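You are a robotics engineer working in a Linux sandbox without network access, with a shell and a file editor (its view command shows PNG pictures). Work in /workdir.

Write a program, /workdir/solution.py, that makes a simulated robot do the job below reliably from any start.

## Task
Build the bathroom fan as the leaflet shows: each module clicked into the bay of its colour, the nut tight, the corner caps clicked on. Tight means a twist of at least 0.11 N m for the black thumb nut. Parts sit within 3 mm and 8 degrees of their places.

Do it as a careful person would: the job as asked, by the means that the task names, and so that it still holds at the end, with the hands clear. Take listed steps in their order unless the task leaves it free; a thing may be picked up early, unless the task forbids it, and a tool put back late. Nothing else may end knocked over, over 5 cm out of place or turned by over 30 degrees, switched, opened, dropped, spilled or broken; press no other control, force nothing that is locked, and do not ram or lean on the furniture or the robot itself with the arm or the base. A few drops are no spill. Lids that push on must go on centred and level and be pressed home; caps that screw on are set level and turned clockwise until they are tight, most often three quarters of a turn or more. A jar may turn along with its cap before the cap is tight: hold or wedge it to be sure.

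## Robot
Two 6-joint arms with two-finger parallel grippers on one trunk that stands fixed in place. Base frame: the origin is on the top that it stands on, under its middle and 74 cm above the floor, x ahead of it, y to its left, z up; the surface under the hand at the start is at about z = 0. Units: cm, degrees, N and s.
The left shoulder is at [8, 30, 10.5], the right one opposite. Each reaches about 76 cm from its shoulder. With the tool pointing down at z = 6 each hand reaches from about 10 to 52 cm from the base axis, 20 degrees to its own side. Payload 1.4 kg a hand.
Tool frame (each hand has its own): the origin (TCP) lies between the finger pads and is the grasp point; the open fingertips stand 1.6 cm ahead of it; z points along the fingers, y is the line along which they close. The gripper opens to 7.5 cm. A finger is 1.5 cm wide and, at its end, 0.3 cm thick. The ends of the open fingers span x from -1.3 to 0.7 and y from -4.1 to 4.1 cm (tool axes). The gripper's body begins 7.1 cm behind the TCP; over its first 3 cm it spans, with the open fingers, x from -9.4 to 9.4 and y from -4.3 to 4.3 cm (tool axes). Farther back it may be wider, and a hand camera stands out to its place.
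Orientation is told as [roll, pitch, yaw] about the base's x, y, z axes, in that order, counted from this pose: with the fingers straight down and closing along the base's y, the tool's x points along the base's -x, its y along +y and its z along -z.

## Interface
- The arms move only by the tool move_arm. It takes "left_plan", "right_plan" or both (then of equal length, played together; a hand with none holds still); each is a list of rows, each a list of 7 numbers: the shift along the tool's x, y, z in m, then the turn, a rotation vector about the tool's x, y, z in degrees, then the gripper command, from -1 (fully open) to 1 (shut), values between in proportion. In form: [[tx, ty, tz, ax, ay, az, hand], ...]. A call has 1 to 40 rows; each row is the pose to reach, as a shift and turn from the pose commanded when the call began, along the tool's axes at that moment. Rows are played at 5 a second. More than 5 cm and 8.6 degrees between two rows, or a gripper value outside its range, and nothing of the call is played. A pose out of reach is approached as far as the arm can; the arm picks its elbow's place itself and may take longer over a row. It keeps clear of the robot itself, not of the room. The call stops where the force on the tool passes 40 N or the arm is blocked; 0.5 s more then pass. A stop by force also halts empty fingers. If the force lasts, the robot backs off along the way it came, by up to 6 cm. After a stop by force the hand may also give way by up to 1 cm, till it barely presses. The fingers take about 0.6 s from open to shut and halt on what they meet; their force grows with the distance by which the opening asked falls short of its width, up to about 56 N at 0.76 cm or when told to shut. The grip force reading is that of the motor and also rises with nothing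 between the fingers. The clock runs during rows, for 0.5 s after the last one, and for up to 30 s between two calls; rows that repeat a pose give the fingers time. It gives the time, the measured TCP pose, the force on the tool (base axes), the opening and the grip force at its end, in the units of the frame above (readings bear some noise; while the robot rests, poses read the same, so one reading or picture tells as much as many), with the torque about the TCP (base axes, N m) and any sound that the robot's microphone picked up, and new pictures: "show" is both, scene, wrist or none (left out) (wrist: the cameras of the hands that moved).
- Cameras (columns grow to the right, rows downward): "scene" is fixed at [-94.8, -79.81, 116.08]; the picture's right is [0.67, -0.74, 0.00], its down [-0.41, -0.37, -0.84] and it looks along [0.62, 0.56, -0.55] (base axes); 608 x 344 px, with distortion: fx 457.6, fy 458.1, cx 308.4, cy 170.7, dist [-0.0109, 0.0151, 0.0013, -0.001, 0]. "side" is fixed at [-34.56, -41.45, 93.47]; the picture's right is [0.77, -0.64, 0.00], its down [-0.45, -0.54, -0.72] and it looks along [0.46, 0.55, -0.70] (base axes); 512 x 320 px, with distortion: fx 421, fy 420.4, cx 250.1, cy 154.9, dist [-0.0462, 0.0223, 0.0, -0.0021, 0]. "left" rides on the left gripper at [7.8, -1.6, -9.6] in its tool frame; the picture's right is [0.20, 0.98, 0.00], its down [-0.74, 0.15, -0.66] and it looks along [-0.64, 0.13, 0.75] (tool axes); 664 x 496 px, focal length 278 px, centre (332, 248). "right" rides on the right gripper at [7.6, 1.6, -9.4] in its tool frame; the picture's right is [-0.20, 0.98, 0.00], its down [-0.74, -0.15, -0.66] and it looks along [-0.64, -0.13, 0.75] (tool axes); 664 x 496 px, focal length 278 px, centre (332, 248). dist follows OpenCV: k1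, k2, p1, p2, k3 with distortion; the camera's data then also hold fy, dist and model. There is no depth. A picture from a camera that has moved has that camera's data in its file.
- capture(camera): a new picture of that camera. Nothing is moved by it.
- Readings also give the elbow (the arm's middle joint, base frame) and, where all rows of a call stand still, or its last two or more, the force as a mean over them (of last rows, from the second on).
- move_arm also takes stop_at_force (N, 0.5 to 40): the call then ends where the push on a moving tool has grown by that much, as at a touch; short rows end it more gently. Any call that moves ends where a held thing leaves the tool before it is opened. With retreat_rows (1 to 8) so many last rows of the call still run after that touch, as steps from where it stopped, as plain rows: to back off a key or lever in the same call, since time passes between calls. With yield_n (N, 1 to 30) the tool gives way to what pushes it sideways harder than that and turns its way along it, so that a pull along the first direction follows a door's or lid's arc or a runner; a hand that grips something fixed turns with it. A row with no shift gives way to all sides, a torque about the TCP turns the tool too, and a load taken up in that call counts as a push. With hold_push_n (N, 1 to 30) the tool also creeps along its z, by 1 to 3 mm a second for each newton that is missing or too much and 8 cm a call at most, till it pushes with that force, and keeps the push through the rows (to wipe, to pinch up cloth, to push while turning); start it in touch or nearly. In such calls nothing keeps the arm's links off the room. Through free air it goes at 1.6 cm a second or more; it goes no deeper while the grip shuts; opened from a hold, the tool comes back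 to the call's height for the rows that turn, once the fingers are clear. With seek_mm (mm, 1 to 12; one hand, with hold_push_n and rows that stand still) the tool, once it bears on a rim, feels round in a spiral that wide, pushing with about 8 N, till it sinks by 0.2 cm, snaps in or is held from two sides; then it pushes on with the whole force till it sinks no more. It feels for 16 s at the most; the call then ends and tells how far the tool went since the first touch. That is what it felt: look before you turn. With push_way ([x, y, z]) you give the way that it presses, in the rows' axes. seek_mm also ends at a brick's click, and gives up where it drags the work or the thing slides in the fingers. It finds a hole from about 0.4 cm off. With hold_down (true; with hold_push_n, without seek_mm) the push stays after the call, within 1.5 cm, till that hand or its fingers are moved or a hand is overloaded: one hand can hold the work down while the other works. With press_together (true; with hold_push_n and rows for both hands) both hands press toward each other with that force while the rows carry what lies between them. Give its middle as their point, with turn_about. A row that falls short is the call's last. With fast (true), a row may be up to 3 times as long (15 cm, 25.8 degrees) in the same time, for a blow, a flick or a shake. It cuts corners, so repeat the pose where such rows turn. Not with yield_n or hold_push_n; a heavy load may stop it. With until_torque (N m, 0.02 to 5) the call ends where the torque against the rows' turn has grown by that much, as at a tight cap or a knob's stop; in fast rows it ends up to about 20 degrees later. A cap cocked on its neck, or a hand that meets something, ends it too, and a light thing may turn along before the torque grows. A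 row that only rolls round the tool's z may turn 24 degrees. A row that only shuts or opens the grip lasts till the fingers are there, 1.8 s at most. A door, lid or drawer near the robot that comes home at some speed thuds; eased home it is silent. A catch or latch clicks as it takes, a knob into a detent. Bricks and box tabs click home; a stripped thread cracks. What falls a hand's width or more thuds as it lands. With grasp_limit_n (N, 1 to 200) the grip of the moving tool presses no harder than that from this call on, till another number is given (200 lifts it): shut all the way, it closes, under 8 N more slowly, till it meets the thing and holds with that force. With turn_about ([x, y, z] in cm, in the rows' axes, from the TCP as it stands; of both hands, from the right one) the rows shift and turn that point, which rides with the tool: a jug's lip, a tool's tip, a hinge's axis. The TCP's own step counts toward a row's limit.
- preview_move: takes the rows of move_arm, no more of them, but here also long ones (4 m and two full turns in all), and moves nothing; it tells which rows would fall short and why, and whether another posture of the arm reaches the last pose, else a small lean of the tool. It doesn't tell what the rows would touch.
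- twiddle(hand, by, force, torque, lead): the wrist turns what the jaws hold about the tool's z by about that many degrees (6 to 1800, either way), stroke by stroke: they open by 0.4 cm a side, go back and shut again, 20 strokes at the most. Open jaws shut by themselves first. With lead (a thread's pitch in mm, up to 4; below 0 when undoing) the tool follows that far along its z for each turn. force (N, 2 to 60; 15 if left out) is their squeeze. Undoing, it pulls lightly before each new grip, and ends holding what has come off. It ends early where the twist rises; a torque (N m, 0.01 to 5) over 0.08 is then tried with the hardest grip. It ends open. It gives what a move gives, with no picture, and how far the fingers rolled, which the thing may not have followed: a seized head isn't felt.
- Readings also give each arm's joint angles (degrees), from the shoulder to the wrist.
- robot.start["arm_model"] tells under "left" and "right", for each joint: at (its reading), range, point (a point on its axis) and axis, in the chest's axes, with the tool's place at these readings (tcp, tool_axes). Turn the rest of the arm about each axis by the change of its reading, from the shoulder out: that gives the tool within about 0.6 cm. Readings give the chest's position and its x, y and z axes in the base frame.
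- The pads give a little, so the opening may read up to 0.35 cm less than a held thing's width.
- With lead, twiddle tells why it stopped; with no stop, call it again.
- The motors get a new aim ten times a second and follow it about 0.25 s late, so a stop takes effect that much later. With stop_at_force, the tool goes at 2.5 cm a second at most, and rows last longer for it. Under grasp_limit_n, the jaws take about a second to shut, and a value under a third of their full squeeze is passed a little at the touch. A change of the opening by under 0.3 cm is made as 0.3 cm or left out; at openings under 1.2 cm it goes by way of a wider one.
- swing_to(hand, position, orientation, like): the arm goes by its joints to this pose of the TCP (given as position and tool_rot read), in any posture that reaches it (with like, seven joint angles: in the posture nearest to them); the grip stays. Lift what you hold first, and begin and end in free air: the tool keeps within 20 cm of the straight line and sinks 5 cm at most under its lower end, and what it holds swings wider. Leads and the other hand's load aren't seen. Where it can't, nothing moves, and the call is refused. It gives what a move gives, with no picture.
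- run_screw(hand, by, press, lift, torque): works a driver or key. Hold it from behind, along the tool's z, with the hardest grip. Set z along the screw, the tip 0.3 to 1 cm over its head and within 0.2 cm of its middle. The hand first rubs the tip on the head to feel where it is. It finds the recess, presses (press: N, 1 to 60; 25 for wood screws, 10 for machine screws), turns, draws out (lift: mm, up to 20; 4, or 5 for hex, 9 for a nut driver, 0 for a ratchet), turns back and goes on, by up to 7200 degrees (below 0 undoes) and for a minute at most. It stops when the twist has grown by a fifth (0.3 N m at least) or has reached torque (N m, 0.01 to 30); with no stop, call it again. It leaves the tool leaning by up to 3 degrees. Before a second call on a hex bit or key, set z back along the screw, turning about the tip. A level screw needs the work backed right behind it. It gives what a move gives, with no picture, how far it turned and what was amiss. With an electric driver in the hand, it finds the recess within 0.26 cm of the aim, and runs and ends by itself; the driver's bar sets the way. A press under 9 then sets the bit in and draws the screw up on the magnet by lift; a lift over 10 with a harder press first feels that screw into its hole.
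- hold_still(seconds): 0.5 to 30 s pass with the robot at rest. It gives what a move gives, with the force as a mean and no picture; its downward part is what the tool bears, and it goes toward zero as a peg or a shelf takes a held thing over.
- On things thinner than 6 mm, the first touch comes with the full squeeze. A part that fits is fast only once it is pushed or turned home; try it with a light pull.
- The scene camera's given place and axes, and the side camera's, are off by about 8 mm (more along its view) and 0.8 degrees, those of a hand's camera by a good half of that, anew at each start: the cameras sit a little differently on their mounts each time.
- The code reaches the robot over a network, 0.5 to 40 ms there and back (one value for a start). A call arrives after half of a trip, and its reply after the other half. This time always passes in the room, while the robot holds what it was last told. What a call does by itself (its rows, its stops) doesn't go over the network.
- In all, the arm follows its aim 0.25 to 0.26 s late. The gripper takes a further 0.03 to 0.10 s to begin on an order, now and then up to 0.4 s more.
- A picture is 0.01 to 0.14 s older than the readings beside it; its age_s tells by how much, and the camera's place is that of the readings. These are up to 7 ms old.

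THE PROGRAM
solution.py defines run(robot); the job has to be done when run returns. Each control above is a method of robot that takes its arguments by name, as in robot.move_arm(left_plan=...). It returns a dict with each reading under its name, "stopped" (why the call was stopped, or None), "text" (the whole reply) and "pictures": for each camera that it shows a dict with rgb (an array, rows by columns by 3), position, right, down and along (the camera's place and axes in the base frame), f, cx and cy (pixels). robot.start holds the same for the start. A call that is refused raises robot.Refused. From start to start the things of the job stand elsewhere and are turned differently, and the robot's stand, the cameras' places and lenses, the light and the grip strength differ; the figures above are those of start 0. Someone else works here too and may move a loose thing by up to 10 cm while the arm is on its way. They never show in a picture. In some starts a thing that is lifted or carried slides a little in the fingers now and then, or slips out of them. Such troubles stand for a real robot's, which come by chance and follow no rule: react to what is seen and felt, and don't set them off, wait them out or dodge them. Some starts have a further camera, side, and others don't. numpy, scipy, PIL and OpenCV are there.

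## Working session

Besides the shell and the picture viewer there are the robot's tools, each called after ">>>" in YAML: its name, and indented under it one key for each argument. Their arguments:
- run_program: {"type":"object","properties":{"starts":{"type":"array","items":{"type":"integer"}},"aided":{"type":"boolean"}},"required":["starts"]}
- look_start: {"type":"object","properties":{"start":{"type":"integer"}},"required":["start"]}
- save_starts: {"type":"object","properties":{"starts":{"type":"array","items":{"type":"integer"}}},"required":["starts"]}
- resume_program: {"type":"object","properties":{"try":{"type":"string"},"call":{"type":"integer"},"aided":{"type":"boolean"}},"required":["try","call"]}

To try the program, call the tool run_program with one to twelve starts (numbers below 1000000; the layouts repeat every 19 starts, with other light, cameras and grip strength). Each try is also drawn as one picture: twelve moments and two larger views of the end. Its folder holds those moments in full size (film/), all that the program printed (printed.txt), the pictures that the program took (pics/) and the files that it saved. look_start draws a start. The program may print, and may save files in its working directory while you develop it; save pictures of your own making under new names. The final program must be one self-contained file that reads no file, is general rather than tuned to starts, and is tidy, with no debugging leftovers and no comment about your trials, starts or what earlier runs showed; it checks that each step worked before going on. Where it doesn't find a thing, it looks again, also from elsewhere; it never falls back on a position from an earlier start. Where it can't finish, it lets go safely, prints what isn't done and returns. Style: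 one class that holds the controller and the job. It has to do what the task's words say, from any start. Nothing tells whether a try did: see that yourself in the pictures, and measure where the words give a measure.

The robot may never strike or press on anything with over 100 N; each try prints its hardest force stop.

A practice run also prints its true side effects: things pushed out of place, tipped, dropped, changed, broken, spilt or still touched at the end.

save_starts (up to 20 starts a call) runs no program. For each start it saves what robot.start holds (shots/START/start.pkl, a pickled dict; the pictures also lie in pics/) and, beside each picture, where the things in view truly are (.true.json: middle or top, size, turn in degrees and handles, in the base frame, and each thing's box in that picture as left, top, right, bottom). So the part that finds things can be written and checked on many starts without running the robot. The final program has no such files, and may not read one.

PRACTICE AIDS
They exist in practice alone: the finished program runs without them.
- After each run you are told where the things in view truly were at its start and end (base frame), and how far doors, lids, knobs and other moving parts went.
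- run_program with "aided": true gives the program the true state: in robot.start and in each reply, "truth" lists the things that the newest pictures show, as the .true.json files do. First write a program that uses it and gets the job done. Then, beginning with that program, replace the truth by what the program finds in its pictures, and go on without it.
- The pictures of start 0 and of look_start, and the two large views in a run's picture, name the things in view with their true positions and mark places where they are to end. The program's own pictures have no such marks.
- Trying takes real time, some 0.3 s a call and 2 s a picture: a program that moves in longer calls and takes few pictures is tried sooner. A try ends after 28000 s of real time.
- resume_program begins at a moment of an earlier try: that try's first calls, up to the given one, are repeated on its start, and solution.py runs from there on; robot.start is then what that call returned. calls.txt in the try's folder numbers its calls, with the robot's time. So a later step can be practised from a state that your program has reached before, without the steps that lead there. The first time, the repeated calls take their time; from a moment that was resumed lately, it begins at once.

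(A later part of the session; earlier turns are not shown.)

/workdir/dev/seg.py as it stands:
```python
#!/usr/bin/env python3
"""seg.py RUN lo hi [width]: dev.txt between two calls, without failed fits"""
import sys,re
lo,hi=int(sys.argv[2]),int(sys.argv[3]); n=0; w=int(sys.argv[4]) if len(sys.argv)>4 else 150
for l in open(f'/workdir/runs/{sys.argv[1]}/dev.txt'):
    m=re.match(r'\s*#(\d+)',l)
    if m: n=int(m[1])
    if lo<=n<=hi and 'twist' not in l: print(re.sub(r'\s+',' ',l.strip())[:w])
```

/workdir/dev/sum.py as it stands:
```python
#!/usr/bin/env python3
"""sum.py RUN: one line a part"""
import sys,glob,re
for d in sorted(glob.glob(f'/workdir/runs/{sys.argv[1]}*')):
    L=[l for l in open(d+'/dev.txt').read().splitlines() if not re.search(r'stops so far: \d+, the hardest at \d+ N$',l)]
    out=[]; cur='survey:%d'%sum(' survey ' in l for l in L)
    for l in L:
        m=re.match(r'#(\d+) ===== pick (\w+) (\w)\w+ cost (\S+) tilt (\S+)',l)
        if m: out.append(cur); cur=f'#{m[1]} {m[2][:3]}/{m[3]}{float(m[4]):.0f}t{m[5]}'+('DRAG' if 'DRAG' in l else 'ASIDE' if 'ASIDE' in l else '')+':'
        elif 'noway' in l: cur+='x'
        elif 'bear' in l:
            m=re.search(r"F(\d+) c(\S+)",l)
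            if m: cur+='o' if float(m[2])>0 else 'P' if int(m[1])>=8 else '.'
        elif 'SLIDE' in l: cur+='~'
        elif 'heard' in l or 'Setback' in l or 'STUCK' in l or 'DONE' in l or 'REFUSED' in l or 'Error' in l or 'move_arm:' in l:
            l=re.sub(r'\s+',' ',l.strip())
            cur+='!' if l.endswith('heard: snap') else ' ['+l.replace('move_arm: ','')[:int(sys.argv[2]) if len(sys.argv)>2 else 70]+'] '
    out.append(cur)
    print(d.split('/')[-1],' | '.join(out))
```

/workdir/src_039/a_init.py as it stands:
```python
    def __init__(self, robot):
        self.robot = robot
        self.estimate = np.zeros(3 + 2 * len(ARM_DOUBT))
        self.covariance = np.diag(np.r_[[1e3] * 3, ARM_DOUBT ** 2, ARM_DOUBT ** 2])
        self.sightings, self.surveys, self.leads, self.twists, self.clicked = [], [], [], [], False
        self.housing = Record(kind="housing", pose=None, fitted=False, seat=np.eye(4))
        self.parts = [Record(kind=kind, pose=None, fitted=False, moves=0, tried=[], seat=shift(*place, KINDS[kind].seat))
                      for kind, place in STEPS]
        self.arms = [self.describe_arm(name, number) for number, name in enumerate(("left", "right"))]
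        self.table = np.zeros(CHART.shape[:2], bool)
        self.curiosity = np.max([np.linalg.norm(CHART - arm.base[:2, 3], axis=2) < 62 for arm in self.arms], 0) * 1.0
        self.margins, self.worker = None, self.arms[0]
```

```bash
cd /workdir; python3 dev/sum.py 040 900 | cut -c1-620 | grep -v 141; python3 dev/seg.py 040_start144 40 86 150 | grep -v "twist" | head -70
```

```text
040_start131 survey:30 | #42 mot/l3t10:.o.P | #64 imp/l0t0:.o...P | #88 nut/l1t0:..P | #416 blu/l3t0: [#426 heard: thud | stopped in row 6 (left hand): the held thing left the tool; the commanded pose is now the measured one]  [Setback: the arm was stopped on its way]  | #430 blu/l8t5: [Setback: the blue part isn't where it was]  | #450 blu/l11t5: [Setback: the blue part isn't where it was]  | #460 blu/l15t5: [Setback: the blue part isn't where it was]  | #470 blu/l13t10:..PP!Pxxxx | #498 bla/l22t31DRAG: | #514 bla/l1t5:...P!P | #539 ora/l1t0:...P!P | #561 gre/l1t0: [Setback: no clear way leads to the housing] . 
040_start135 survey:15 | #42 mot/l3t10:..P | #64 imp/l0t0:....P | #86 nut/l0t0:..P | #411 blu/l3t10: [Setback: the blue part isn't where it was]  | #416 blu/l2t0:...PPPPP!P | #450 bla/l0t0:...P!P | #472 ora/l2t0:...P!P | #495 gre/l1t0:..P!P | #517 gri/l1t0:.o.P | #538 cap/l5t5:.o.!P | #560 cap/l6t10:..!P | #580 cap/l8t5:...!P | #599 cap/l17t27DRAG: | #617 cap/l4t5:..!P [DONE t=1214] 
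040_start136 survey:12 | #35 mot/l3t10:..P | #54 imp/l3t5:.o...P | #76 nut/l0t0:..oP | #404 blu/l0t0:..o.PPPP! | #429 bla/l3t0:..oo.P!P | #455 ora/l2t0:...PPPPP!P | #488 gre/l2t0:..oPP!P | #512 gri/l2t5:..P | #535 cap/l11t0:.o..!P | #559 cap/l4t5:.o.!P | #581 cap/l9t30:..!P | #602 cap/l6t25: [Setback: the cap part isn't where it was]  | #610 cap/l5t15:.o!P [DONE t=1247] 
040_start137 survey:38 | #85 mot/l3t10:.o.P | #107 imp/l0t0:....P | #128 nut/l0t0:..oo.oo.P | #466 blu/l1t0:..o.PP!P | #490 bla/l0t0:...P!P | #514 ora/l2t0:..ooP!P | #540 gre/l1t0DRAG: | #567 gre/l20t5: [#575 left hand out of reach, approached as far as the arm can: row 3 (row 3: the arm would meet the robot's body; short by 0.0 cm and 3.0 degrees)]  [#577 left hand out of reach, approached as far as the arm can: row 3 (row 3: the arm would meet the robot's body; short by 0.1 cm and 3.0 degrees)] ..ooPP!P | #596 gri/l0t0:.o.P | #616 cap/l4t0:..!P | #635 cap/l3t0:..!P | #654 cap/l5t0:.o.!P | #674 cap/l5t5:..!P [DO
040_start138 survey:18 | #34 mot/l2t10:..P | #54 imp/l4t25: [Setback: the impeller part isn't where it was]  | #59 imp/l2t10:...P | #81 nut/l1t0:..P | #408 blu/l1t0:..o.PP!P | #432 bla/l6t15:..P!P | #472 ora/r5t20:...PP!P | #497 gre/r2t5:...PP!P | #522 gri/r7t25:..P | #545 cap/r8t30:!.. [#563 right hand out of reach, approached as far as the arm can: row 1 (row 1: the arm can't take that pose from this posture; short by 0.0 cm and 3.0 degrees)]  | #565 cap/r9t15:..!P | #585 cap/l5t10:..!P | #606 cap/l6t20:..!P [DONE t=1226] 
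040_start139 survey:16 | #36 mot/l3t10:.o.P | #58 imp/l2t0:....P | #81 nut/l0t0:...P | #409 blu/l1t5:..oo.PP!P | #435 bla/l0t0:...P!P | #457 ora/l4t5:...PP!P | #483 gre/l1t0:...PP!P | #508 gri/l0t0:.o.P | #529 cap/l3t0: [Setback: the cap part isn't where it was]  | #540 cap/l5t0: [Setback: the cap part has moved]  | #547 cap/l3t0:.o..!P | #569 cap/l3t0: [Setback: the cap part isn't where it was]  | #575 cap/l3t0:.o..!P | #596 cap/l3t0:.o.!P | #616 cap/l4t5:.o..!P [DONE t=1259] 
040_start140 survey:10 | #30 mot/l3t10:..P | #54 imp/l0t0:....P | #76 nut/l0t0:.~.P | #405 blu/l1t0:..oo.PP!P | #430 bla/l0t0:..o.P!P | #457 ora/l6t0:..ooP!P | #486 gre/l2t0:..oPP!P | #511 gri/l0t0:.o.P | #533 cap/l3t0:.oo.!P | #557 cap/l3t0:.o.!P | #581 cap/l4t0:...!P | #603 cap/l3t0:..!P [DONE t=1230] 
040_start142 survey:12 | #34 mot/r2t10:~...P | #56 imp/r7t30:....P | #77 nut/r2t22DRAG: | #95 nut/r2t5:..P | #422 blu/r2t0:...PP!P | #445 bla/r3t15:..o.P!P | #468 ora/r1t0:..PP!P | #490 gre/r2t5:..P!P | #511 gri/r0t0:.o.P | #533 cap/r3t0:...!P | #552 cap/r3t5:...!P | #571 cap/r4t0:.o..!P | #592 cap/r3t0:...!P [DONE t=1168] 
040_start143 survey:17 | #42 mot/l3t10:..P | #62 imp/l2t0:....P | #83 nut/l0t0:..ooP | #412 blu/l0t0:..o.PP!P | #435 bla/l0t0:...P!P | #457 ora/l1t0:...P!P | #479 gre/l2t0:..o.PP!P | #506 gri/l0t0:.o.P | #528 cap/l3t0:.o..!P | #550 cap/l6t20:...!P | #574 cap/l4t0: [Setback: the cap part has moved]  | #578 cap/l4t0:...!P | #599 cap/l4t0: [Setback: the cap part isn't where it was]  | #609 cap/l4t0:...!P [DONE t=1216] 
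040_start144 survey:24 [#1 swing_to: heard: thud]  | #44 mot/l3t10:.oo.oo.oo.oo.oo.P | #88 imp/l2t10:...P | #107 nut/l1t5:..ooP | #453 blu/r2t5: [Setback: the blue part isn't where it was]  | #460 blu/l1t0:..oo.PP!P | #489 bla/l6t10:..PP!P | #511 ora/l7t0:..ooPP!P | #540 gre/l5t20:..PP!P | #562 gri/l7t40:~..P | #583 cap/l5t15:.o.!P | #606 cap/l6t15:.o!P | #629 cap/l4t10:..!P | #650 cap/l5t20:..!P [DONE t=1442] 
040_start145 survey:10 | #29 mot/l5t10:.o.P | #51 imp/l0t0:....P | #72 nut/l2t0:..oo.oo.oo.P | #413 blu/l0t0:..o.PP!P | #438 bla/l3t0:...P!P | #461 ora/l1t0:...P!P | #484 gre/l1t0:..oo.PP!P | #510 gri/l0t0:..P | #530 cap/l4t0:..!P | #549 cap/l3t0:..!P | #568 cap/l4t0:.o.!P | #587 cap/l3t0:..!P [DONE t=1212] 
#40 survey left [-79. 13. 99. 77. -17. -72.] cam [20. 9. 15.] miss ['blue', 'green']
#40 blue q0.57 n27 off 0.22 -0.49 0.00 0.1 0.0 10.3
#40 blue q0.49 n23 off -0.24 -0.48 -0.02 0.0 -0.0 -12.9
#40 blue q0.83 n39 off -0.13 -0.20 -0.06 -0.0 -0.1 39.2
#40 blue q0.85 n40 off -0.14 -0.20 -0.06 -0.0 -0.1 9.3
#40 blue q0.85 n40 off -0.14 -0.20 -0.06 -0.0 -0.1 -20.4
#40 blue q0.51 n24 off 0.07 -0.53 -0.00 -0.0 -0.0 -18.9
#42 survey left [-138. 8. 76. 78. -6. -37.] cam [-7. 11. 27.] miss ['green']
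#44 survey left [-46. 23. 78. 70. 12. -77.] cam [40. 15. 23.] miss ['green']
#44 green q0.72 n44 off 0.22 -0.11 0.02 0.0 0.0 -43.3
#44 green q0.57 n25 off 1.34 0.49 0.02 -0.0 0.0 17.4
#44 green q0.57 n25 off 1.34 0.50 0.02 -0.0 -0.0 -12.4
#44 green q0.98 n60 off -0.30 0.39 -0.03 0.1 0.1 46.1
#44 green q0.98 n60 off -0.30 0.40 -0.02 0.1 0.1 16.1
#44 green q0.98 n60 off -0.30 0.40 -0.03 0.1 0.1 -13.8
#48 motor q0.64 n70 off 0.08 0.22 0.01 0.1 -0.2 -2.4
#44 ===== pick motor left cost 3.0 tilt 10 w 5.7 t=106 [44.3 19.23] -> [34.88 3.61 1.8 ]
#51 motor q0.71 n78 off -0.17 -0.13 -0.01 0.1 -0.0 7.6
#52 motor q0.63 n69 off 0.04 -0.02 -0.00 0.1 0.1 0.2
#54 motor q0.62 n63 off -0.01 -0.03 -0.02 0.3 0.3 -0.1
#54 motor q0.63 n64 off 0.03 -0.02 -0.07 0.4 0.4 -1.5
#56 motor q0.63 n64 off -0.00 0.01 -0.00 -0.0 0.0 0.1
#56 motor q0.67 n70 off 0.06 0.01 -0.06 0.1 -0.1 2.1
#57 motor q0.62 n63 off 0.00 -0.00 0.00 0.0 0.0 -0.0
#57 motor q0.63 n64 off -0.01 0.03 0.04 0.4 -0.2 -1.0
#57 housing q0.63 n160 off -0.07 0.06 -0.05 -0.1 -0.3 0.1
#58 motor q0.62 n63 off 0.01 -0.01 0.01 -0.1 -0.2 -0.0
#58 motor q0.64 n65 off 0.00 -0.04 0.01 -0.8 -0.0 13.5
#58 housing q0.73 n174 off -0.00 0.02 -0.04 -0.2 -0.6 0.1
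#59 bear motor h1.35 F2 c0.0 -> Fz 3 at [ 0.1 -0.04 1.58] None
#60 bear motor h1.50 F3 c0.2 -> Fz 4 at [0.11 0.02 1.57] None
#61 bear motor h1.50 F3 c0.5 -> Fz 1 at [0.08 0.01 1.56] None
#62 motor q0.63 n64 off -0.01 0.00 -0.01 0.0 0.1 -0.0
#62 motor q0.43 n45 off -0.29 0.09 -0.55 0.3 -2.5 -13.2
#62 housing q0.70 n191 off -0.05 0.08 -0.07 0.1 -0.4 0.2
#63 motor q0.65 n66 off -0.00 0.00 -0.00 0.0 0.0 -0.1
#63 motor q0.67 n68 off -0.01 -0.08 -0.01 -1.6 0.4 22.5
#63 housing q0.66 n171 off -0.02 0.11 -0.04 0.1 -0.4 0.2
#64 bear motor h1.35 F2 c0.0 -> Fz 2 at [ 0.07 -0.04 1.6 ] None
#65 bear motor h1.50 F3 c0.2 -> Fz 2 at [ 0.07 -0.02 1.59] None
#66 bear motor h1.50 F3 c0.5 -> Fz 3 at [ 0.06 -0.04 1.6 ] None
#67 motor q0.65 n66 off -0.00 0.00 0.00 -0.0 -0.0 0.0
#67 motor q0.65 n66 off 0.00 0.02 0.01 0.3 -0.2 -0.5
#67 housing q0.73 n178 off -0.10 0.06 -0.05 -0.1 -0.3 0.0
#68 motor q0.62 n63 off 0.00 -0.01 0.00 -0.0 -0.0 0.0
#68 motor q0.62 n63 off 0.01 0.01 0.02 0.2 -0.4 -4.2
#68 housing q0.72 n160 off -0.05 0.07 -0.03 -0.2 -0.6 -0.0
#69 bear motor h1.35 F2 c0.0 -> Fz 1 at [0.08 0.02 1.59] None
#70 bear motor h1.50 F3 c0.2 -> Fz 2 at [ 0.06 -0.03 1.57] None
#71 bear motor h1.50 F3 c0.5 -> Fz 4 at [ 0.07 -0.04 1.58] None
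#72 motor q0.65 n66 off -0.01 0.00 -0.00 -0.0 0.1 0.0
#72 motor q0.68 n69 off -0.03 0.02 0.02 0.3 0.2 -1.6
#72 housing q0.69 n199 off -0.04 0.10 -0.06 0.1 -0.3 0.2
#73 motor q0.63 n64 off -0.00 0.00 0.00 -0.0 0.0 0.1
#73 motor q0.64 n66 off -0.02 -0.01 0.02 -0.4 -0.1 7.8
#73 housing q0.65 n183 off -0.07 0.07 -0.07 0.1 -0.4 0.1
#74 motor q0.66 n67 off 0.00 0.00 0.00 0.0 -0.1 -0.1
#74 motor q0.69 n71 off 0.01 0.02 0.01 0.4 -0.2 0.6
#74 housing q0.65 n182 off -0.02 0.08 -0.06 -0.0 -0.4 0.1
#75 bear motor h1.35 F2 c0.0 -> Fz 1 at [ 0.08 -0.01 1.61] None
#76 bear motor h1.50 F3 c0.2 -> Fz 2 at [ 0.02 -0.05 1.62] None
#77 bear motor h1.50 F3 c0.5 -> Fz 4 at [ 0.08 -0.07 1.63] None
#78 motor q0.63 n64 off -0.00 0.00 -0.00 -0.0 -0.0 -0.0
#78 motor q0.64 n65 off 0.00 -0.01 -0.02 -0.1 0.1 -0.3
#78 housing q0.81 n193 off -0.12 0.01 -0.04 -0.1 -0.4 -0.0
#79 motor q0.64 n66 off -0.04 0.05 -0.05 -0.5 -0.4 -0.0
#79 motor q0.69 n71 off -0.05 0.05 -0.03 -1.0 -0.5 3.0
#79 housing q0.76 n168 off -0.12 0.04 -0.05 -0.2 -0.5 -0.1
#80 motor q0.72 n74 off -0.00 -0.00 0.00 -0.1 -0.1 0.1
#80 motor q0.74 n76 off -0.00 0.00 0.02 -0.3 -0.3 0.2
```

```bash
cd /workdir; wc -l src/*; cat dev/build.py; cat dev/go.sh; ls runs | tail -15
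```

```text
   211 src/a_head.py
    11 src/a_init.py
   376 src/b_arm.py
   423 src/c_see.py
    85 src/d_chart.py
   278 src/e_find.py
   537 src/f_job.py
     3 src/g_run.py
  1924 total
#!/usr/bin/env python3
"""build.py [dev file ...]: joins src/*.py (and the dev files) into solution.py"""
import sys,glob
parts=[open(f).read().rstrip('\n')+'\n' for f in sorted(glob.glob('/workdir/src/*.py'))]
text='\n'.join(parts)
for f in sys.argv[1:]: text+='\n\n'+open(f'/workdir/dev/{f}.py').read()
open('/workdir/solution.py','w').write(text)
compile(text,'solution.py','exec')
print(len(text.splitlines()),'lines')
#!/bin/bash
cd /workdir; python3 dev/build.py spy aid main "$@"
039_start134
039_start135
039_start136
040_start131
040_start135
040_start136
040_start137
040_start138
040_start139
040_start140
040_start141
040_start142
040_start143
040_start144
040_start145
```

```bash
cd /workdir; cat src/a_head.py src/a_init.py src/b_arm.py
```

```text
"""Builds the bathroom fan: motor, impeller, nut, four modules, grille, four caps.

Lengths are in cm, angles in degrees and forces in N. A pose is a 4 x 4 matrix. A twist is a shift and
a rotation vector along the world's axes. A part's origin is the middle of its underside. A posture is
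the six joint angles as the motors read them, signed alike for both arms.
"""
import itertools
import re
from types import SimpleNamespace as Record

import cv2
import numpy as np
from scipy.linalg import block_diag
from scipy.spatial import ConvexHull
from scipy.spatial.transform import Rotation

# The robot.
UPPER_ARM, FOREARM, WRIST, TOOL = 26.4, (-6.0, 24.5), 7.4, (4.4, 0.0, 16.63)
STIFFNESS = np.array([80.0, 80.0, 80.0, 10.0, 10.0, 10.0])      # N m per radian
FRICTION = 1.5                                                  # what the stiff joints lose of a push
FULL_OPENING = 7.5
FINGERS_DOWN = np.diag([-1.0, 1.0, -1.0, 1.0])
FINGER_FRONT = np.array([[0.65, 0.25, 1.55], [0.68, 0.72, -1.13], [0.68, 2.25, -4.8]])
FINGER_BACK = np.array([[-0.62, 0.0, 1.5], [-2.2, 0.0, -0.5], [-2.95, 0.0, -2.5], [-3.95, 0.0, -5.0]])
# Balls (x, y, z, radius) that cover a finger, counted from its pad, and the rest of the hand.
FINGER_BALLS = np.array(
    [[0.45, 0.12, 1.35, 0.22], [-0.45, 0.12, 1.3, 0.22], [0.35, 0.2, 0.5, 0.35], [-1.15, 0.2, 0.4, 0.35],
     [0.25, 0.3, -0.5, 0.45], [-1.9, 0.25, -0.55, 0.45], [0.1, 0.5, -1.9, 0.6], [-2.8, 0.3, -1.35, 0.5],
     [-3.6, 0.35, -2.15, 0.6], [-0.2, 0.8, -3.5, 0.95], [-4.85, 0.5, -3.3, 0.75], [-6.3, 0.7, -4.45, 0.9],
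     [-0.3, 1.3, -5.4, 1.25], [-3.0, 1.2, -5.4, 1.25], [-5.6, 1.2, -5.6, 1.25], [-8.5, 1.3, -5.7, 1.25]])
HAND_BALLS = np.array(
    [[x, y, -7.8, 1.5] for x in (-1.0, -4.4, -7.8) for y in (-3.3, 0.0, 3.3)]
    + [[-4.4, 0.0, -11.2, 3.2], [-4.4, 0.0, -14.5, 3.2], [3.0, 0.0, -11.0, 1.6]])
CAMERA_SIZE = 2.3
# Balls on the links: (number of the joint that carries it, x, y, z, radius).
LINK_BALLS = np.array(
    [[1, 0, 0, 8, 3.4], [1, 0, 0, 14, 3.4], [1, 0, 0, 20, 3.6], [2, 0, 0, 0, 4.6], [2, -5.5, 0, 6, 3.8],
     [2, -6, 0, 12, 3.2], [2, -6, 0, 18, 3.2], [2, -6, 0, 24.5, 3.9], [3, 3.5, 0, -3, 3.0],
     [3, 5.5, 0, -7.4, 3.2], [3, 0, 0, -7.4, 3.2]])
# The mast as blocks (x, y, heading, half x, half y, radius, top).
MAST = [(0, 0, 0, 0, 0, 4.5, 5.0), (-0.5, 0, 0, 0, 0, 2.4, 12.0), (-3.0, 0, 0, 0, 0, 2.6, 22.0), (-7.5, 0, 0, 0, 0, 4.0, 70.0)]
# Balls that the robot keeps its hands out of: at the mast's foot, along an arm's base, and on its first links.
FOOT_BALLS = np.array([[-1.0, 0, 2.0, 4.9], [0.5, 0, 3.2, 4.9], [0, 0, 8.5, 3.3]])
BASE_BALLS = np.array([[0.55, y, -6.3, 3.92] for y in np.linspace(-7.6, 7.6, 11)])
ROOT_BALLS = np.array([[0, 1.6, 0, 0.1, 5.2], [1, 0.6, 0, 27, 6.3]] + [[1, 1 - z / 10, 0, z, 4.15] for z in range(3, 23, 3)])
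# What is unknown about an arm: base shift and tilt, joint offsets, sag, camera shift and turn.
ARM_DOUBT = np.array([2.0, 2.0, 1.0, 0.4, 0.4] + [1.0, 1.5, 1.5, 3.0, 2.5, 2.0] + [0.5] * 3
                     + [0.35] * 3 + [0.35] * 3)
PRIOR_DOUBT = np.r_[[30.0] * 3, ARM_DOUBT, ARM_DOUBT]           # the housing's place and heading, and both arms
HOME_DOUBT = 0.3                                                # how well the TCP is read at the start
SPOT_DOUBT = np.diag([0.8, 0.8, 1.5, 2.5, 2.5, 3.0]) ** 2       # about the housing, when spotted by its bays' colours
JOINT_PLAY = np.array([0.17, 0.1, 0.12, 0.18, 0.22, 0.22])

# The map of the table: its corner, its cells along x and y, and their size; the chart has cells of 1 cm.
MAP_CORNER, MAP_SHAPE, CELL = np.array([-36.0, -96.0]), (448, 768), 0.25
CHART = MAP_CORNER + np.moveaxis(np.indices(np.array(MAP_SHAPE) // 4), 0, -1)
LEVELS, TALLEST = (0.0, 3.0, 9.0, 18.0), 28.0
# From the logarithms of red, green and blue to brightness, greenness and warmth.
TINTS = np.array([[1 / 3, 1 / 3, 1 / 3], [-0.5, 1, -0.5], [0.5, 0, -0.5]])

# The fan. "half" and "radius" give a part's outline, "nip" the height of the fingertips on it, "entry" and "seat" the
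# heights of its underside as it meets its opening and when home, "folds" the number of ways round that it fits, and
# "stir" and "swivel" how widely it is worked in.
PLATE, WELL, BAY_WALL, PIN_TOP, CUP_RIM, PIN = 7.4, 4.6, 7.9, 10.8, 3.6, 6.59
CORNERS = np.array([[-1, -1], [1, -1], [1, 1], [-1, 1]])
BAYS = {"blue": (6.12, 0.0), "black": (-6.12, 0.0), "orange": (0.0, -6.12), "green": (0.0, 6.12)}
ROUND = dict(half=(0, 0), folds=12, stir=0.5, swivel=0.0, nudge=(0.3, 0.3, 0), clicks=False)
MODULE = dict(radius=0.0, top=1.7, nip=0.75, entry=7.9, seat=7.4,
              folds=2, stir=0.5, swivel=3.0, nudge=(0.25, 0.25, 0), clicks=True)
KINDS = {
    "motor": Record(**dict(ROUND, radius=2.06, top=3.6, nip=2.5, entry=3.5, seat=1.8, folds=2, swivel=5.0, nudge=(0, 0, 12))),
    "impeller": Record(**dict(ROUND, radius=1.61, top=2.4, nip=1.5, entry=9.0, seat=5.5)),
    "nut": Record(**dict(ROUND, radius=1.1, top=1.4, nip=0.4, entry=9.0, seat=8.5, stir=0.8)),
    "blue": Record(half=(0.9, 1.2), **MODULE),
    "black": Record(half=(0.9, 1.45), **MODULE),
    "orange": Record(half=(1.6, 0.9), **MODULE),
    "green": Record(half=(2.1, 0.9), **MODULE),
    "grille": Record(**dict(ROUND, radius=1.95, top=3.8, nip=2.65, entry=9.0, seat=7.6, folds=4, swivel=1.5)),
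    "cap": Record(**dict(ROUND, radius=0.8, top=1.4, nip=0.4, entry=10.8, seat=9.8, clicks=True)),
}
# Where a part is tried, one after the other, in units of its "nudge" along x and y and about z.
NUDGES = np.array([[0, 0, 0], [1, 0, 1], [-1, 0, -1], [0, 1, 2], [0, -1, -2]])
NUT_HOME, NUT_PITCH, NUT_TORQUE = 7.9, 0.1, 0.18
GRILLE_FACE, SHAFT_TOP, COPPER_BAND = 2.3, 7.2, (1.11, 2.465)
LUG = Record(middle=2.21, half=np.array([0.2, 0.2]), top=1.5)
BAY_COLOURS = {"blue": (0.12, 0.3, 0.6), "black": (0.08, 0.08, 0.08), "orange": (1.0, 0.5, 0.1), "green": (0.15, 0.48, 0.15)}
# A loose part's colours, the telling one first, the radius within which they prevail, and that of its shadow.
LOOKS = {"motor": ("grey orange black", 2.0, 4.0), "impeller": ("grey", 3.6, 5.0), "grille": ("white black", 7.5, 11.5),
         "nut": ("black", 1.0, 2.0), "cap": ("grey", 0.7, 1.6), "black": ("black grey", 1.2, 2.6),
         "blue": ("blue grey", 1.2, 2.4), "orange": ("orange grey", 1.2, 2.6), "green": ("green grey", 1.3, 3.0)}
STEPS = ([(kind, (0, 0)) for kind in ("motor", "impeller", "nut")] + list(BAYS.items()) + [("grille", (0, 0))]
         + [("cap", place) for place in PIN * CORNERS])
# Upright blocks (x, y, half x, half y, radius, top) that make up a thing.
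BLOCKS = {name: [(0, 0, *kind.half, kind.radius, kind.top)] for name, kind in KINDS.items()}
BLOCKS["motor"] += [(0, 0, 0, 0, 0.35, SHAFT_TOP)]
BLOCKS["impeller"] += [(0, 0, 0, 0, 4.3, 1.4)]
BLOCKS["grille"] += [(0, 0, 8, 8, 0, GRILLE_FACE)]
BLOCKS["housing"] = ([(0, 0, 8, 8, 0, PLATE), (0, 0, 9, 9, 0, 1.1), (0, 0, 12, 1.5, 0, 0.6)]
                     + [(*xy, 1.9, 1.9, 0, PLATE) for xy in 6.85 * CORNERS]
                     + [(*xy, 0, 0, 0.8, 9.3) for xy in PIN * CORNERS]
                     + [(*xy, 0, 0, 0.4, PIN_TOP) for xy in PIN * CORNERS])


def shift(x=0.0, y=0.0, z=0.0):
    """The pose, or array of poses, that shifts by so much."""
    way = np.stack(np.broadcast_arrays(x, y, z), -1)
    pose = np.tile(np.eye(4), way.shape[:-1] + (1, 1))
    pose[..., :3, 3] = way
    return pose


def turn(axis, degrees):
    """The pose, or array of poses, that turns about the axis "x", "y" or "z"."""
    angle = np.radians(degrees)
    i, j = {"x": (1, 2), "y": (2, 0), "z": (0, 1)}[axis]
    pose = np.tile(np.eye(4), np.shape(angle) + (1, 1))
    pose[..., i, i] = pose[..., j, j] = np.cos(angle)
    pose[..., j, i], pose[..., i, j] = np.sin(angle), -np.sin(angle)
    return pose


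def carried(pose, points):
    """The points as a pose, or each of an array of poses, carries them."""
    return points @ np.swapaxes(pose[..., :3, :3], -1, -2) + pose[..., None, :3, 3]


def twisted(pose, twist):
    """The pose shifted, and turned about its own origin."""
    result = pose.copy()
    result[:3, :3] = Rotation.from_rotvec(twist[3:], degrees=True).as_matrix() @ pose[:3, :3]
    result[:3, 3] += twist[:3]
    return result


def twist_between(start, end):
    spin = Rotation.from_matrix(end[:3, :3] @ start[:3, :3].T).as_rotvec(degrees=True)
    return np.r_[end[:3, 3] - start[:3, 3], spin]


def hinge_twists(axes, pivots, point):
    """As columns, the twists at a point for one degree about each of these axes."""
    return np.vstack([np.radians(np.cross(axes, point - pivots)).T, np.transpose(axes)])


def heading(pose):
    return np.degrees(np.arctan2(pose[1, 0], pose[0, 0]))


def slant(pose):
    return np.degrees(np.arccos(np.clip(pose[2, 2], -1, 1)))


def upright(pose):
    return shift(*pose[:3, 3]) @ turn("z", heading(pose))


def grid(*axes):
    """All combinations of the values, as one flat array for each axis."""
    return [values.ravel() for values in np.meshgrid(*axes, indexing="ij")]


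def span(reach, step):
    """Evenly spaced values from -reach to reach, zero among them."""
    count = int(np.ceil(reach / step))
    return np.linspace(-reach, reach, 2 * count + 1)


def line(start, end, count, sign=0, trim=0.15):
    """Edge samples (point, tangent, sign); the sign is 1 where it is brighter to the edge's right."""
    start, way = np.array(start, float), np.subtract(end, start)
    points = start + way * np.linspace(trim, 1 - trim, count)[:, None]
    return np.hstack([points, np.tile(np.r_[way / np.linalg.norm(way), sign], (count, 1))])


def arc(centre, radius, count, sign=0, middle=0.0, reach=np.pi):
    """Edge samples on a level circle, anticlockwise, within so many radians of a direction."""
    angle = middle + reach * ((2 * np.arange(count) + 1) / count - 1)
    outward = np.stack([np.cos(angle), np.sin(angle), np.zeros(count)], 1)
    return np.hstack([centre + radius * outward, np.cross([0, 0, 1], outward), np.full((count, 1), sign)])


def sides(centre, half, z):
    """The four sides of a level rectangle, anticlockwise, as (start, end, outward normal)."""
    for a, b in zip(CORNERS, np.roll(CORNERS, -1, 0)):
        yield np.r_[centre + a * half, z], np.r_[centre + b * half, z], np.r_[(a + b) / 2, 0]


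def block_corners(block, bottom=0.0):
    x, y, half_x, half_y, radius, top = block
    outline = arc([x, y, 0], radius, 16)[:, :2] if radius else [x, y] + CORNERS * [half_x, half_y]
    return np.array([[*point, z] for point in outline for z in (bottom, top)])


def disc(radius):
    """A round kernel of that radius in cells."""
    return np.uint8(np.hypot(*np.meshgrid(*[span(np.ceil(radius), 1)] * 2)) <= radius)


def hull_planes(points):
    return np.unique(ConvexHull(points).equations.round(5), axis=0)


class FanBuilder:
    """The controller of both arms and the job."""

    class Stuck(Exception):
        """The job can't go on."""

    class Setback(Exception):
        """A step has failed and may be tried again."""

    def __init__(self, robot):
        self.robot = robot
        self.estimate, self.covariance = np.zeros(len(PRIOR_DOUBT)), np.diag(PRIOR_DOUBT ** 2)
        self.sightings, self.surveys, self.leads, self.twists, self.clicked = [], [], [], [], False
        self.housing = Record(kind="housing", pose=None, fitted=False, seat=np.eye(4))
        self.parts = [Record(kind=kind, pose=None, fitted=False, moves=0, tried=[], seat=shift(*place, KINDS[kind].seat))
                      for kind, place in STEPS]
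        self.arms = [self.describe_arm(name, number) for number, name in enumerate(("left", "right"))]
        self.table = np.zeros(CHART.shape[:2], bool)
        self.curiosity = np.max([np.linalg.norm(CHART - arm.base[:2, 3], axis=2) < 62 for arm in self.arms], 0) * 1.0
        self.margins, self.worker = None, self.arms[0]
    # ------------------------------------------------------------------ the arms' geometry

    def describe_arm(self, name, number):
        start = self.robot.start
        model, chest = start["arm_model"][name], np.array(start["chest position"])
        side = 1 if name == "left" else -1
        signs = np.array([-side, 1, 1, 1, side, side])
        limits = (np.delete(model["range"], 2, 0) - np.array([0, 0, 0, 0, 90, 0])[:, None]) * signs[:, None]
        arm = Record(name=name, side=side, limits=np.sort(limits, 1), grip=-1.0, load=None,
                     base=shift(*(chest + [*model["point"][0][:2], 0]).round(1)), trim=np.zeros(6),
                     unknowns=slice(3 + number * len(ARM_DOUBT), 3 + (number + 1) * len(ARM_DOUBT)),
                     fingers=[], table_tint=None, known=False, sights=0, adrift=True)
        picture = start["pictures"][name]
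        arm.mount = np.linalg.inv(self.read_pose(arm, start)) @ self.stated_camera(picture)
        self.take_readings(arm, start)
        arm.command = arm.home = arm.parked = arm.posture
        arm.lookouts = self.lookouts(arm)
        return arm

    @staticmethod
    def stated_camera(picture):
        pose = shift(*picture["position"])
        axes = np.transpose([picture["right"], picture["down"], picture["along"]])
        pose[:3, :3] = Rotation.from_matrix(axes).as_matrix()
        return pose

    @staticmethod
    def read_pose(arm, reply):
        roll, pitch, yaw = reply[arm.name + "_tool_rot"]
        return (shift(*reply[arm.name + "_position"]) @ turn("z", yaw) @ turn("y", pitch) @ turn("x", roll)
                @ FINGERS_DOWN)

    def take_readings(self, arm, reply):
        arm.posture = self.joints_for(np.linalg.inv(arm.base) @ self.read_pose(arm, reply))
        arm.width = reply[arm.name + "_width"]
        arm.stance = dict(position=reply[arm.name + "_position"], orientation=reply[arm.name + "_tool_rot"],
                          like=reply[arm.name + "_joint angles"])
        for sound in re.findall("snap|click|pop", reply["text"].partition("heard:")[2]):
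            self.clicked = sound != "pop"

    @staticmethod
    def chain(base, angles):
        """The frames of the six joints and of the tool."""
        a = np.moveaxis(angles, -1, 0)
        frames = [base @ turn("z", a[0])]
        for step in (shift(x=2.0) @ turn("y", a[1]), shift(z=UPPER_ARM) @ turn("y", a[2]),
                     shift(FOREARM[0], 0, FOREARM[1]) @ turn("y", a[3] - 180),
                     shift(z=-WRIST) @ turn("x", a[4]), turn("z", a[5]), FINGERS_DOWN @ shift(*TOOL)):
            frames.append(frames[-1] @ step)
        return frames

    @staticmethod
    def joints_for(pose):
        """The joint angles for tool poses told from the arm's base; NaN beyond its reach."""
        wrist = pose[..., :3, 3] - pose[..., :3, :3] @ TOOL
        bearing = np.degrees(np.arctan2(wrist[..., 1], wrist[..., 0]))
        rest = turn("z", -bearing) @ pose @ FINGERS_DOWN
        pitch = np.arctan2(rest[..., 0, 2], rest[..., 2, 2])
        out = np.hypot(wrist[..., 0], wrist[..., 1]) - 2.0 + WRIST * np.sin(pitch)
        up = wrist[..., 2] + WRIST * np.cos(pitch)
< truncated lines 283-342 >
...ves the last reply."""
        postures = np.vstack([self.in_rows(arm, leg, 4.8) for leg in zip([arm.command, *postures], postures)])
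        while len(postures):
            rows = np.linalg.inv(self.chain(arm.base, arm.command)[-1]) @ self.chain(arm.base, postures[:40])[-1]
            spins = Rotation.from_matrix(rows[:, :3, :3]).as_rotvec(degrees=True)
            count = max(1, int(np.cumprod(np.linalg.norm(spins, axis=1) < 100).sum()))
            plan = np.c_[rows[:, :3, 3] / 100, spins, np.full(len(rows), arm.grip)][:count]
            last = count == len(postures)
            reply = self.robot.move_arm(**{arm.name + "_plan": plan.tolist()},
                                        show="wrist" if look and last else "none")
            self.take_readings(arm, reply)
            arm.command, postures = postures[count - 1], postures[count:]
            reply["halted"] = bool(reply["stopped"]) or "out of reach" in reply["text"]
            if reply["halted"]:
                self.realign(arm)
                break
        return reply

    def realign(self, arm):
        """Makes the commanded pose known again, as the pose that the arm is in."""
        arm.command, arm.adrift = arm.posture, False
        try:
            self.take_readings(arm, self.robot.swing_to(hand=arm.name, **arm.stance))
        except self.robot.Refused:
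            arm.adrift = True

    def in_rows(self, arm, path, stride=4.0):
        """The path through these postures cut into rows of at most that stride (one, or one for each leg)."""
        path = np.array(path)
        poses = self.chain(arm.base, path)[-1]
        far = np.linalg.norm(np.diff(poses[:, :3, 3], axis=0), axis=1)
        spin = np.degrees(Rotation.from_matrix(poses[1:, :3, :3] @ np.swapaxes(poses[:-1, :3, :3], 1, 2)).magnitude())
        swing = np.abs(np.diff(path, axis=0)).max(1)
        time = np.r_[0, np.cumsum(np.max([far, spin * 0.58, swing * 0.45], 0) / stride + 1e-6)]
        marks = np.linspace(0, time[-1], int(np.ceil(time[-1])) + 1)[1:]
        return list(np.stack([np.interp(marks, time, joint) for joint in path.T], 1))

    def straight(self, arm, start, end):
        """Postures along the straight line between two postures' tool poses."""
        first = self.tool(arm, start)
        twist = twist_between(first, self.tool(arm, end))
        path = self.posture_for(arm, np.array([twisted(first, twist * k) for k in np.linspace(0, 1, 9)]))
        path = np.where(np.isnan(path), np.linspace(start, end, 9), path)
        return self.within_limits(arm, path)

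    @staticmethod
    def within_limits(arm, postures):
        return np.clip(postures, arm.limits[:, 0] + 2.2, arm.limits[:, 1] - 2.2)

    def quiver(self, arm, posture, point):
        """A small rocking about a point that stirs every joint, and so frees it of its friction."""
        jacobian = self.jacobian(arm, posture, point)
        options = np.array([(1, *signs) for signs in itertools.product((1, -1), repeat=5)]) * [.8, 1, 1, 1, 1, 1]
        best = options[np.argmin(np.linalg.norm(options @ jacobian[:3].T, axis=1))]
        return best - np.linalg.pinv(jacobian[:3]) @ jacobian[:3] @ best

    def glide(self, arm, pose, stride=1.5, rocks=0, look=False):
        """Takes the tool straight to a pose; with rocks, it dies down there so that friction leaves no error."""
        goal = self.posture_for(arm, pose)
        if self.leeway(arm, goal) < -3:
            raise self.Setback("a pose is out of reach")
        goal = self.within_limits(arm, goal + arm.trim)
        rows = self.in_rows(arm, [arm.command, *self.straight(arm, arm.command, goal)], stride)
        quiver = self.quiver(arm, goal, pose[:3, 3] + pose[:3, 2])
        rows += [goal + quiver * 1.4 * (1 - k / rocks) * (-1) ** k for k in range(rocks)] + [goal]
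        reply = self.play(arm, self.within_limits(arm, np.array(rows)), look)
        if rocks and not reply["halted"]:
            lag = goal - arm.posture
            if np.abs(lag).max() < 1.2:
                arm.trim += 0.5 * (lag - arm.trim)
        return reply

    def set_opening(self, arm, width):
        arm.grip = float(np.clip(1 - 2 * width / FULL_OPENING, -1, 1))
        return self.play(arm, [arm.command] * 2)

    # ------------------------------------------------------------------ keeping clear

    def obstacles(self, without=()):
        """Rows of (x, y, heading, half x, half y, radius, top) for all that is known to stand on the table."""
        rows = MAST + [(*self.true_base(arm)[:2, 3], 0, *size) for arm in self.arms for size in ((3.6, 10, 0, 0.3), (0, 0, 3.8, 5))]
        for thing in self.parts + [self.housing]:
            if thing.pose is not None and not any(thing is other for other in without):
                for x, y, *size, top in BLOCKS[thing.kind]:
                    centre = thing.pose @ [x, y, top, 1]
                    rows.append((*centre[:2], heading(thing.pose), *size, centre[2]))
        return np.array(rows)

    @staticmethod
    def block_distance(blocks, points):
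        x, y, angle, half_x, half_y, radius, top = blocks.T.astype(np.float32)
        points = points.astype(np.float32)
        dx, dy = points[..., :1] - x, points[..., 1:2] - y
        cos, sin = np.cos(np.radians(angle)), np.sin(np.radians(angle))
        u, v = np.abs(dx * cos + dy * sin) - half_x, np.abs(dy * cos - dx * sin) - half_y
        beside = np.hypot(np.maximum(u, 0), np.maximum(v, 0)) + np.minimum(np.maximum(u, v), 0) - radius
        above = points[..., 2:] - top
        outside = np.hypot(np.maximum(beside, 0), np.maximum(above, 0))
        return (outside + np.minimum(np.maximum(beside, above), 0)).min(-1)

    @staticmethod
    def balls_on(frames, balls):
        """Where balls are that ride on these frames."""
        return np.concatenate([carried(frames[int(ball[0])], ball[None, 1:4]) for ball in balls], -2)

    @staticmethod
    def ball_distance(centres, sizes, points):
        return (np.linalg.norm(points[..., None, :] - centres[..., None, :, :], axis=-1) - sizes).min(-1)

    @staticmethod
    def hand_balls(arm, width):
        """Balls that cover the fingers and then the rest of the hand; the camera's is the last."""
        finger = FINGER_BALLS + [0, width / 2, 0, 0]
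        return np.vstack([finger, finger * [1, -1, 1, 1], HAND_BALLS, np.r_[arm.mount[:3, 3] - 1.1 * arm.mount[:3, 2], CAMERA_SIZE]])

    def elbow_room(self, arm, postures, width):
        """For each posture, how far it is from where the robot would hold the arm back from itself."""
        partner, hand = self.other(arm), self.hand_balls(arm, width)
        frames, partner_frames = self.chain(arm.base, postures), self.chain(partner.base, partner.parked)
        centres = np.concatenate([carried(frames[-1], hand[:, :3]), self.balls_on(frames, LINK_BALLS[5:])], 1)
        sizes = np.r_[hand[:, 3] - np.r_[[0] * 2 * len(FINGER_BALLS), [0.4] * len(HAND_BALLS), 1.5], LINK_BALLS[5:, 4] - 0.2]
        standing = np.vstack(
            [FOOT_BALLS, np.c_[self.balls_on(partner_frames, ROOT_BALLS), ROOT_BALLS[:, 4]],
             np.c_[self.balls_on(partner_frames, LINK_BALLS[4:]), LINK_BALLS[4:, 4] + 2],
             np.c_[carried(partner_frames[-1], np.array([[-4.4, 0, -11], [-1, 0, -3.5], [7, 0, -10]])), [8.5, 8.5, 6.5]]]
            + [BASE_BALLS + np.r_[each.base[:3, 3], 0] for each in self.arms])
        room = self.ball_distance(standing[:, :3], standing[:, 3], centres) - sizes
        own = self.ball_distance(self.balls_on(frames, ROOT_BALLS), ROOT_BALLS[:, 4], centres) - sizes
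        return np.minimum(room.min(1), np.delete(own, len(hand), 1).min(1))

    @staticmethod
    def load_points(kind):
        """Points on the outside of a held part."""
        points = np.vstack([block_corners(block) for block in BLOCKS[kind]])
        if kind == "grille":
            return np.vstack([points, np.stack(grid(span(8, 1.2), span(8, 1.2), [0.0]), 1)])
        return points[::3] if len(points) > 8 else points

    def clearance(self, arm, postures, width, without=(), load=None):
        """For each posture, the room that the fingers have, the rest of the arm, and all of it with its load.

        "wary" is the room left if the unexplored parts of the table were sheer walls.
        """
        frames, on_tool = self.frames(arm, postures), self.hand_balls(arm, width)
        held = np.zeros((0, 3)) if load is None else carried(load.pose, self.load_points(load.part.kind))
        centres = np.concatenate([carried(frames[-1], np.vstack([held, on_tool[:, :3]])), self.balls_on(frames, LINK_BALLS)], 1)
        sizes = np.r_[np.zeros(len(held)), on_tool[:, 3], LINK_BALLS[:, 4]]
        sheer, sloped = self.unexplored_distance(centres)
        room = np.minimum(self.block_distance(self.obstacles(without), centres), sloped)
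        if self.housing.pose is not None:
            in_well = WELL - np.linalg.norm(centres[..., :2] - self.housing.pose[:2, 3], axis=-1)
            inside = (in_well > 0) & (centres[..., 2] < PLATE + 1)
            room[inside] = np.hypot(in_well, np.maximum(centres[..., 2] - PLATE, 0))[inside]
        body = len(held) + 2 * len(FINGER_BALLS)
        off_all, own = np.minimum(room, centres[..., 2]) - sizes, self.elbow_room(arm, postures, width)
        return Record(fingers=(room - sizes)[:, len(held):body].min(1), body=off_all[:, body:].min(1), own=own,
                      all=np.minimum(off_all.min(1), own + 0.3), wary=(sheer - sizes).min(1))

    def in_plane(self, arm, out, up, least_tilt):
        """Shoulder, elbow and wrist angles for a TCP so far out and up, the hand tilted forward as need be."""
        tilts = np.asarray(least_tilt)[..., None] + np.arange(0, 75, 3)
        postures = self.joints_for(shift(np.asarray(out)[..., None], 0, np.asarray(up)[..., None] - arm.base[2, 3])
                                   @ turn("y", -tilts) @ FINGERS_DOWN)
        postures[np.abs(postures[..., 0]) > 1] = np.nan
        first = np.argmax(self.leeway(arm, postures) > 5, -1)
        return np.take_along_axis(postures, first[..., None, None], -2)[..., 0, 1:4]

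    def raised(self, arm, posture, height, reach):
        """A posture like that one with the hand at least so high and at most so far out."""
        out, _, up = self.chain(shift(z=arm.base[2, 3]), posture * [0, 1, 1, 1, 0, 0])[-1][:3, 3]
        bends = self.in_plane(arm, min(out, reach), max(up, height), (180 - posture[1:4].sum()) / 2)
        result = np.r_[posture[0], bends, posture[4:]]
        return result if self.leeway(arm, result) > 0 else posture

    def route(self, arm, goal):
        """The clearest of the short ways to a posture, in fine steps, and the room at each step."""
        start, best = arm.command, None
        width = max(arm.width, FULL_OPENING * (1 - arm.grip) / 2)
        without = [arm.load.part] if arm.load else []
        ways = [[]]
        for reach, height in itertools.product((99, 36, 26, 19), (8, 12, 16, 21, 27, 34)):
            first, last = (self.raised(arm, end, height, reach) for end in (start, goal))
            if reach == 99:
                ways.append([first, last])
            else:
                ways.append([self.raised(arm, start, height, 99), first, last, self.raised(arm, goal, height, 99)])
        for vias in ways:
            corners = [start, *vias, goal]
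            path = np.vstack([np.linspace(a, b, 2 + int(np.abs(b - a).max() / 1.8))
                              for a, b in zip(corners, corners[1:])])
            room = self.clearance(arm, path, width, without, arm.load)
            gone = np.r_[0, np.cumsum(np.abs(np.diff(path, axis=0)).max(1))]
            cost = gone[-1]
            for have, weight in ((room.all, 500), (room.wary, 12)):
                wanted = np.minimum(2.0, np.minimum(have[0] + 0.12 * gone, have[-1] + 0.12 * (gone[-1] - gone)))
                cost += weight * np.max(wanted - have)
            safe = room.all.min() > min(0.5, room.all[0] - 0.25, room.all[-1] - 0.25)
            if safe and (best is None or cost < best.cost):
                best = Record(cost=cost, path=path, room=room.all)
                if cost < gone[-1] + 20:
                    break
        return best

    def allowed(self, arm, postures):
        """Whether the robot's own check lets the arm through these postures."""
        postures = np.array(postures)[np.unique(np.linspace(0, len(postures) - 1, 40).round().astype(int))]
        rows = np.linalg.inv(self.chain(arm.base, arm.command)[-1]) @ self.chain(arm.base, postures)[-1]
        spins = Rotation.from_matrix(rows[:, :3, :3]).as_rotvec(degrees=True)
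        for last, spin in zip(spins, spins[1:]):
            if np.linalg.norm(spin - last) > 200:
                spin *= 1 - 360 / np.linalg.norm(spin)
        plan = np.c_[rows[:, :3, 3] / 100, spins, np.full(len(rows), arm.grip)]
        try:
            return "fall short" not in self.robot.preview_move(**{arm.name + "_plan": plan.tolist()})["text"]
        except self.robot.Refused:
            return True

    def travel(self, arm, goal, then=(), look=False):
        """Goes to a posture if a clear way leads there and on through the postures "then"; else gives None."""
        if arm.adrift:
            self.realign(arm)
        way = self.route(arm, goal)
        if way is None:
            return None
        rows = self.in_rows(arm, way.path, np.clip(0.6 + 0.8 * way.room[1:], 1.4, 4.0)) + [goal] * (3 if look else 1)
        if not self.allowed(arm, rows + list(then)):
            return None
        reply = self.play(arm, rows, look)
        if reply["halted"]:
            raise self.Setback("the arm was stopped on its way")
        return reply

    def make_room(self, arm, widths):
        """Lifts the hand if it is close to anything at one of these openings."""
        if min(self.clearance(arm, arm.posture[None], width, load=arm.load).all[0] for width in widths) < 1.5:
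            self.glide(arm, self.above(arm, self.tool(arm), 4.0))

    def reset_opening(self, arm, width):
        """Changes the opening of an empty hand in free air."""
        if abs(arm.width - width) > 0.3:
            self.make_room(arm, np.linspace(arm.width, width, 4))
            self.set_opening(arm, width)

    def tuck(self, arm):
        """Draws an arm up and in, and as far to its own side as the table is known to be clear."""
        postures = np.array([np.r_[arm.home[0] + arm.side * aside, self.in_plane(arm, out, 31.0, 0.0), 0, 0]
                             for aside, out in ((90, 20.0), (60, 23.0), (45, 20.0), (30, 19.0), (15, 19.0), (0, 23.0))])
        clear = self.clearance(arm, postures, FULL_OPENING).wary > 2
        for posture in np.vstack([postures[clear], postures[-1:]]):
            if np.abs(posture - arm.command).max() < 1 or self.travel(arm, posture):
                break
        arm.parked = arm.command

    def engage(self, arm):
        """Makes room for an arm's work."""
        self.tuck(self.other(arm))
        self.worker = arm
```

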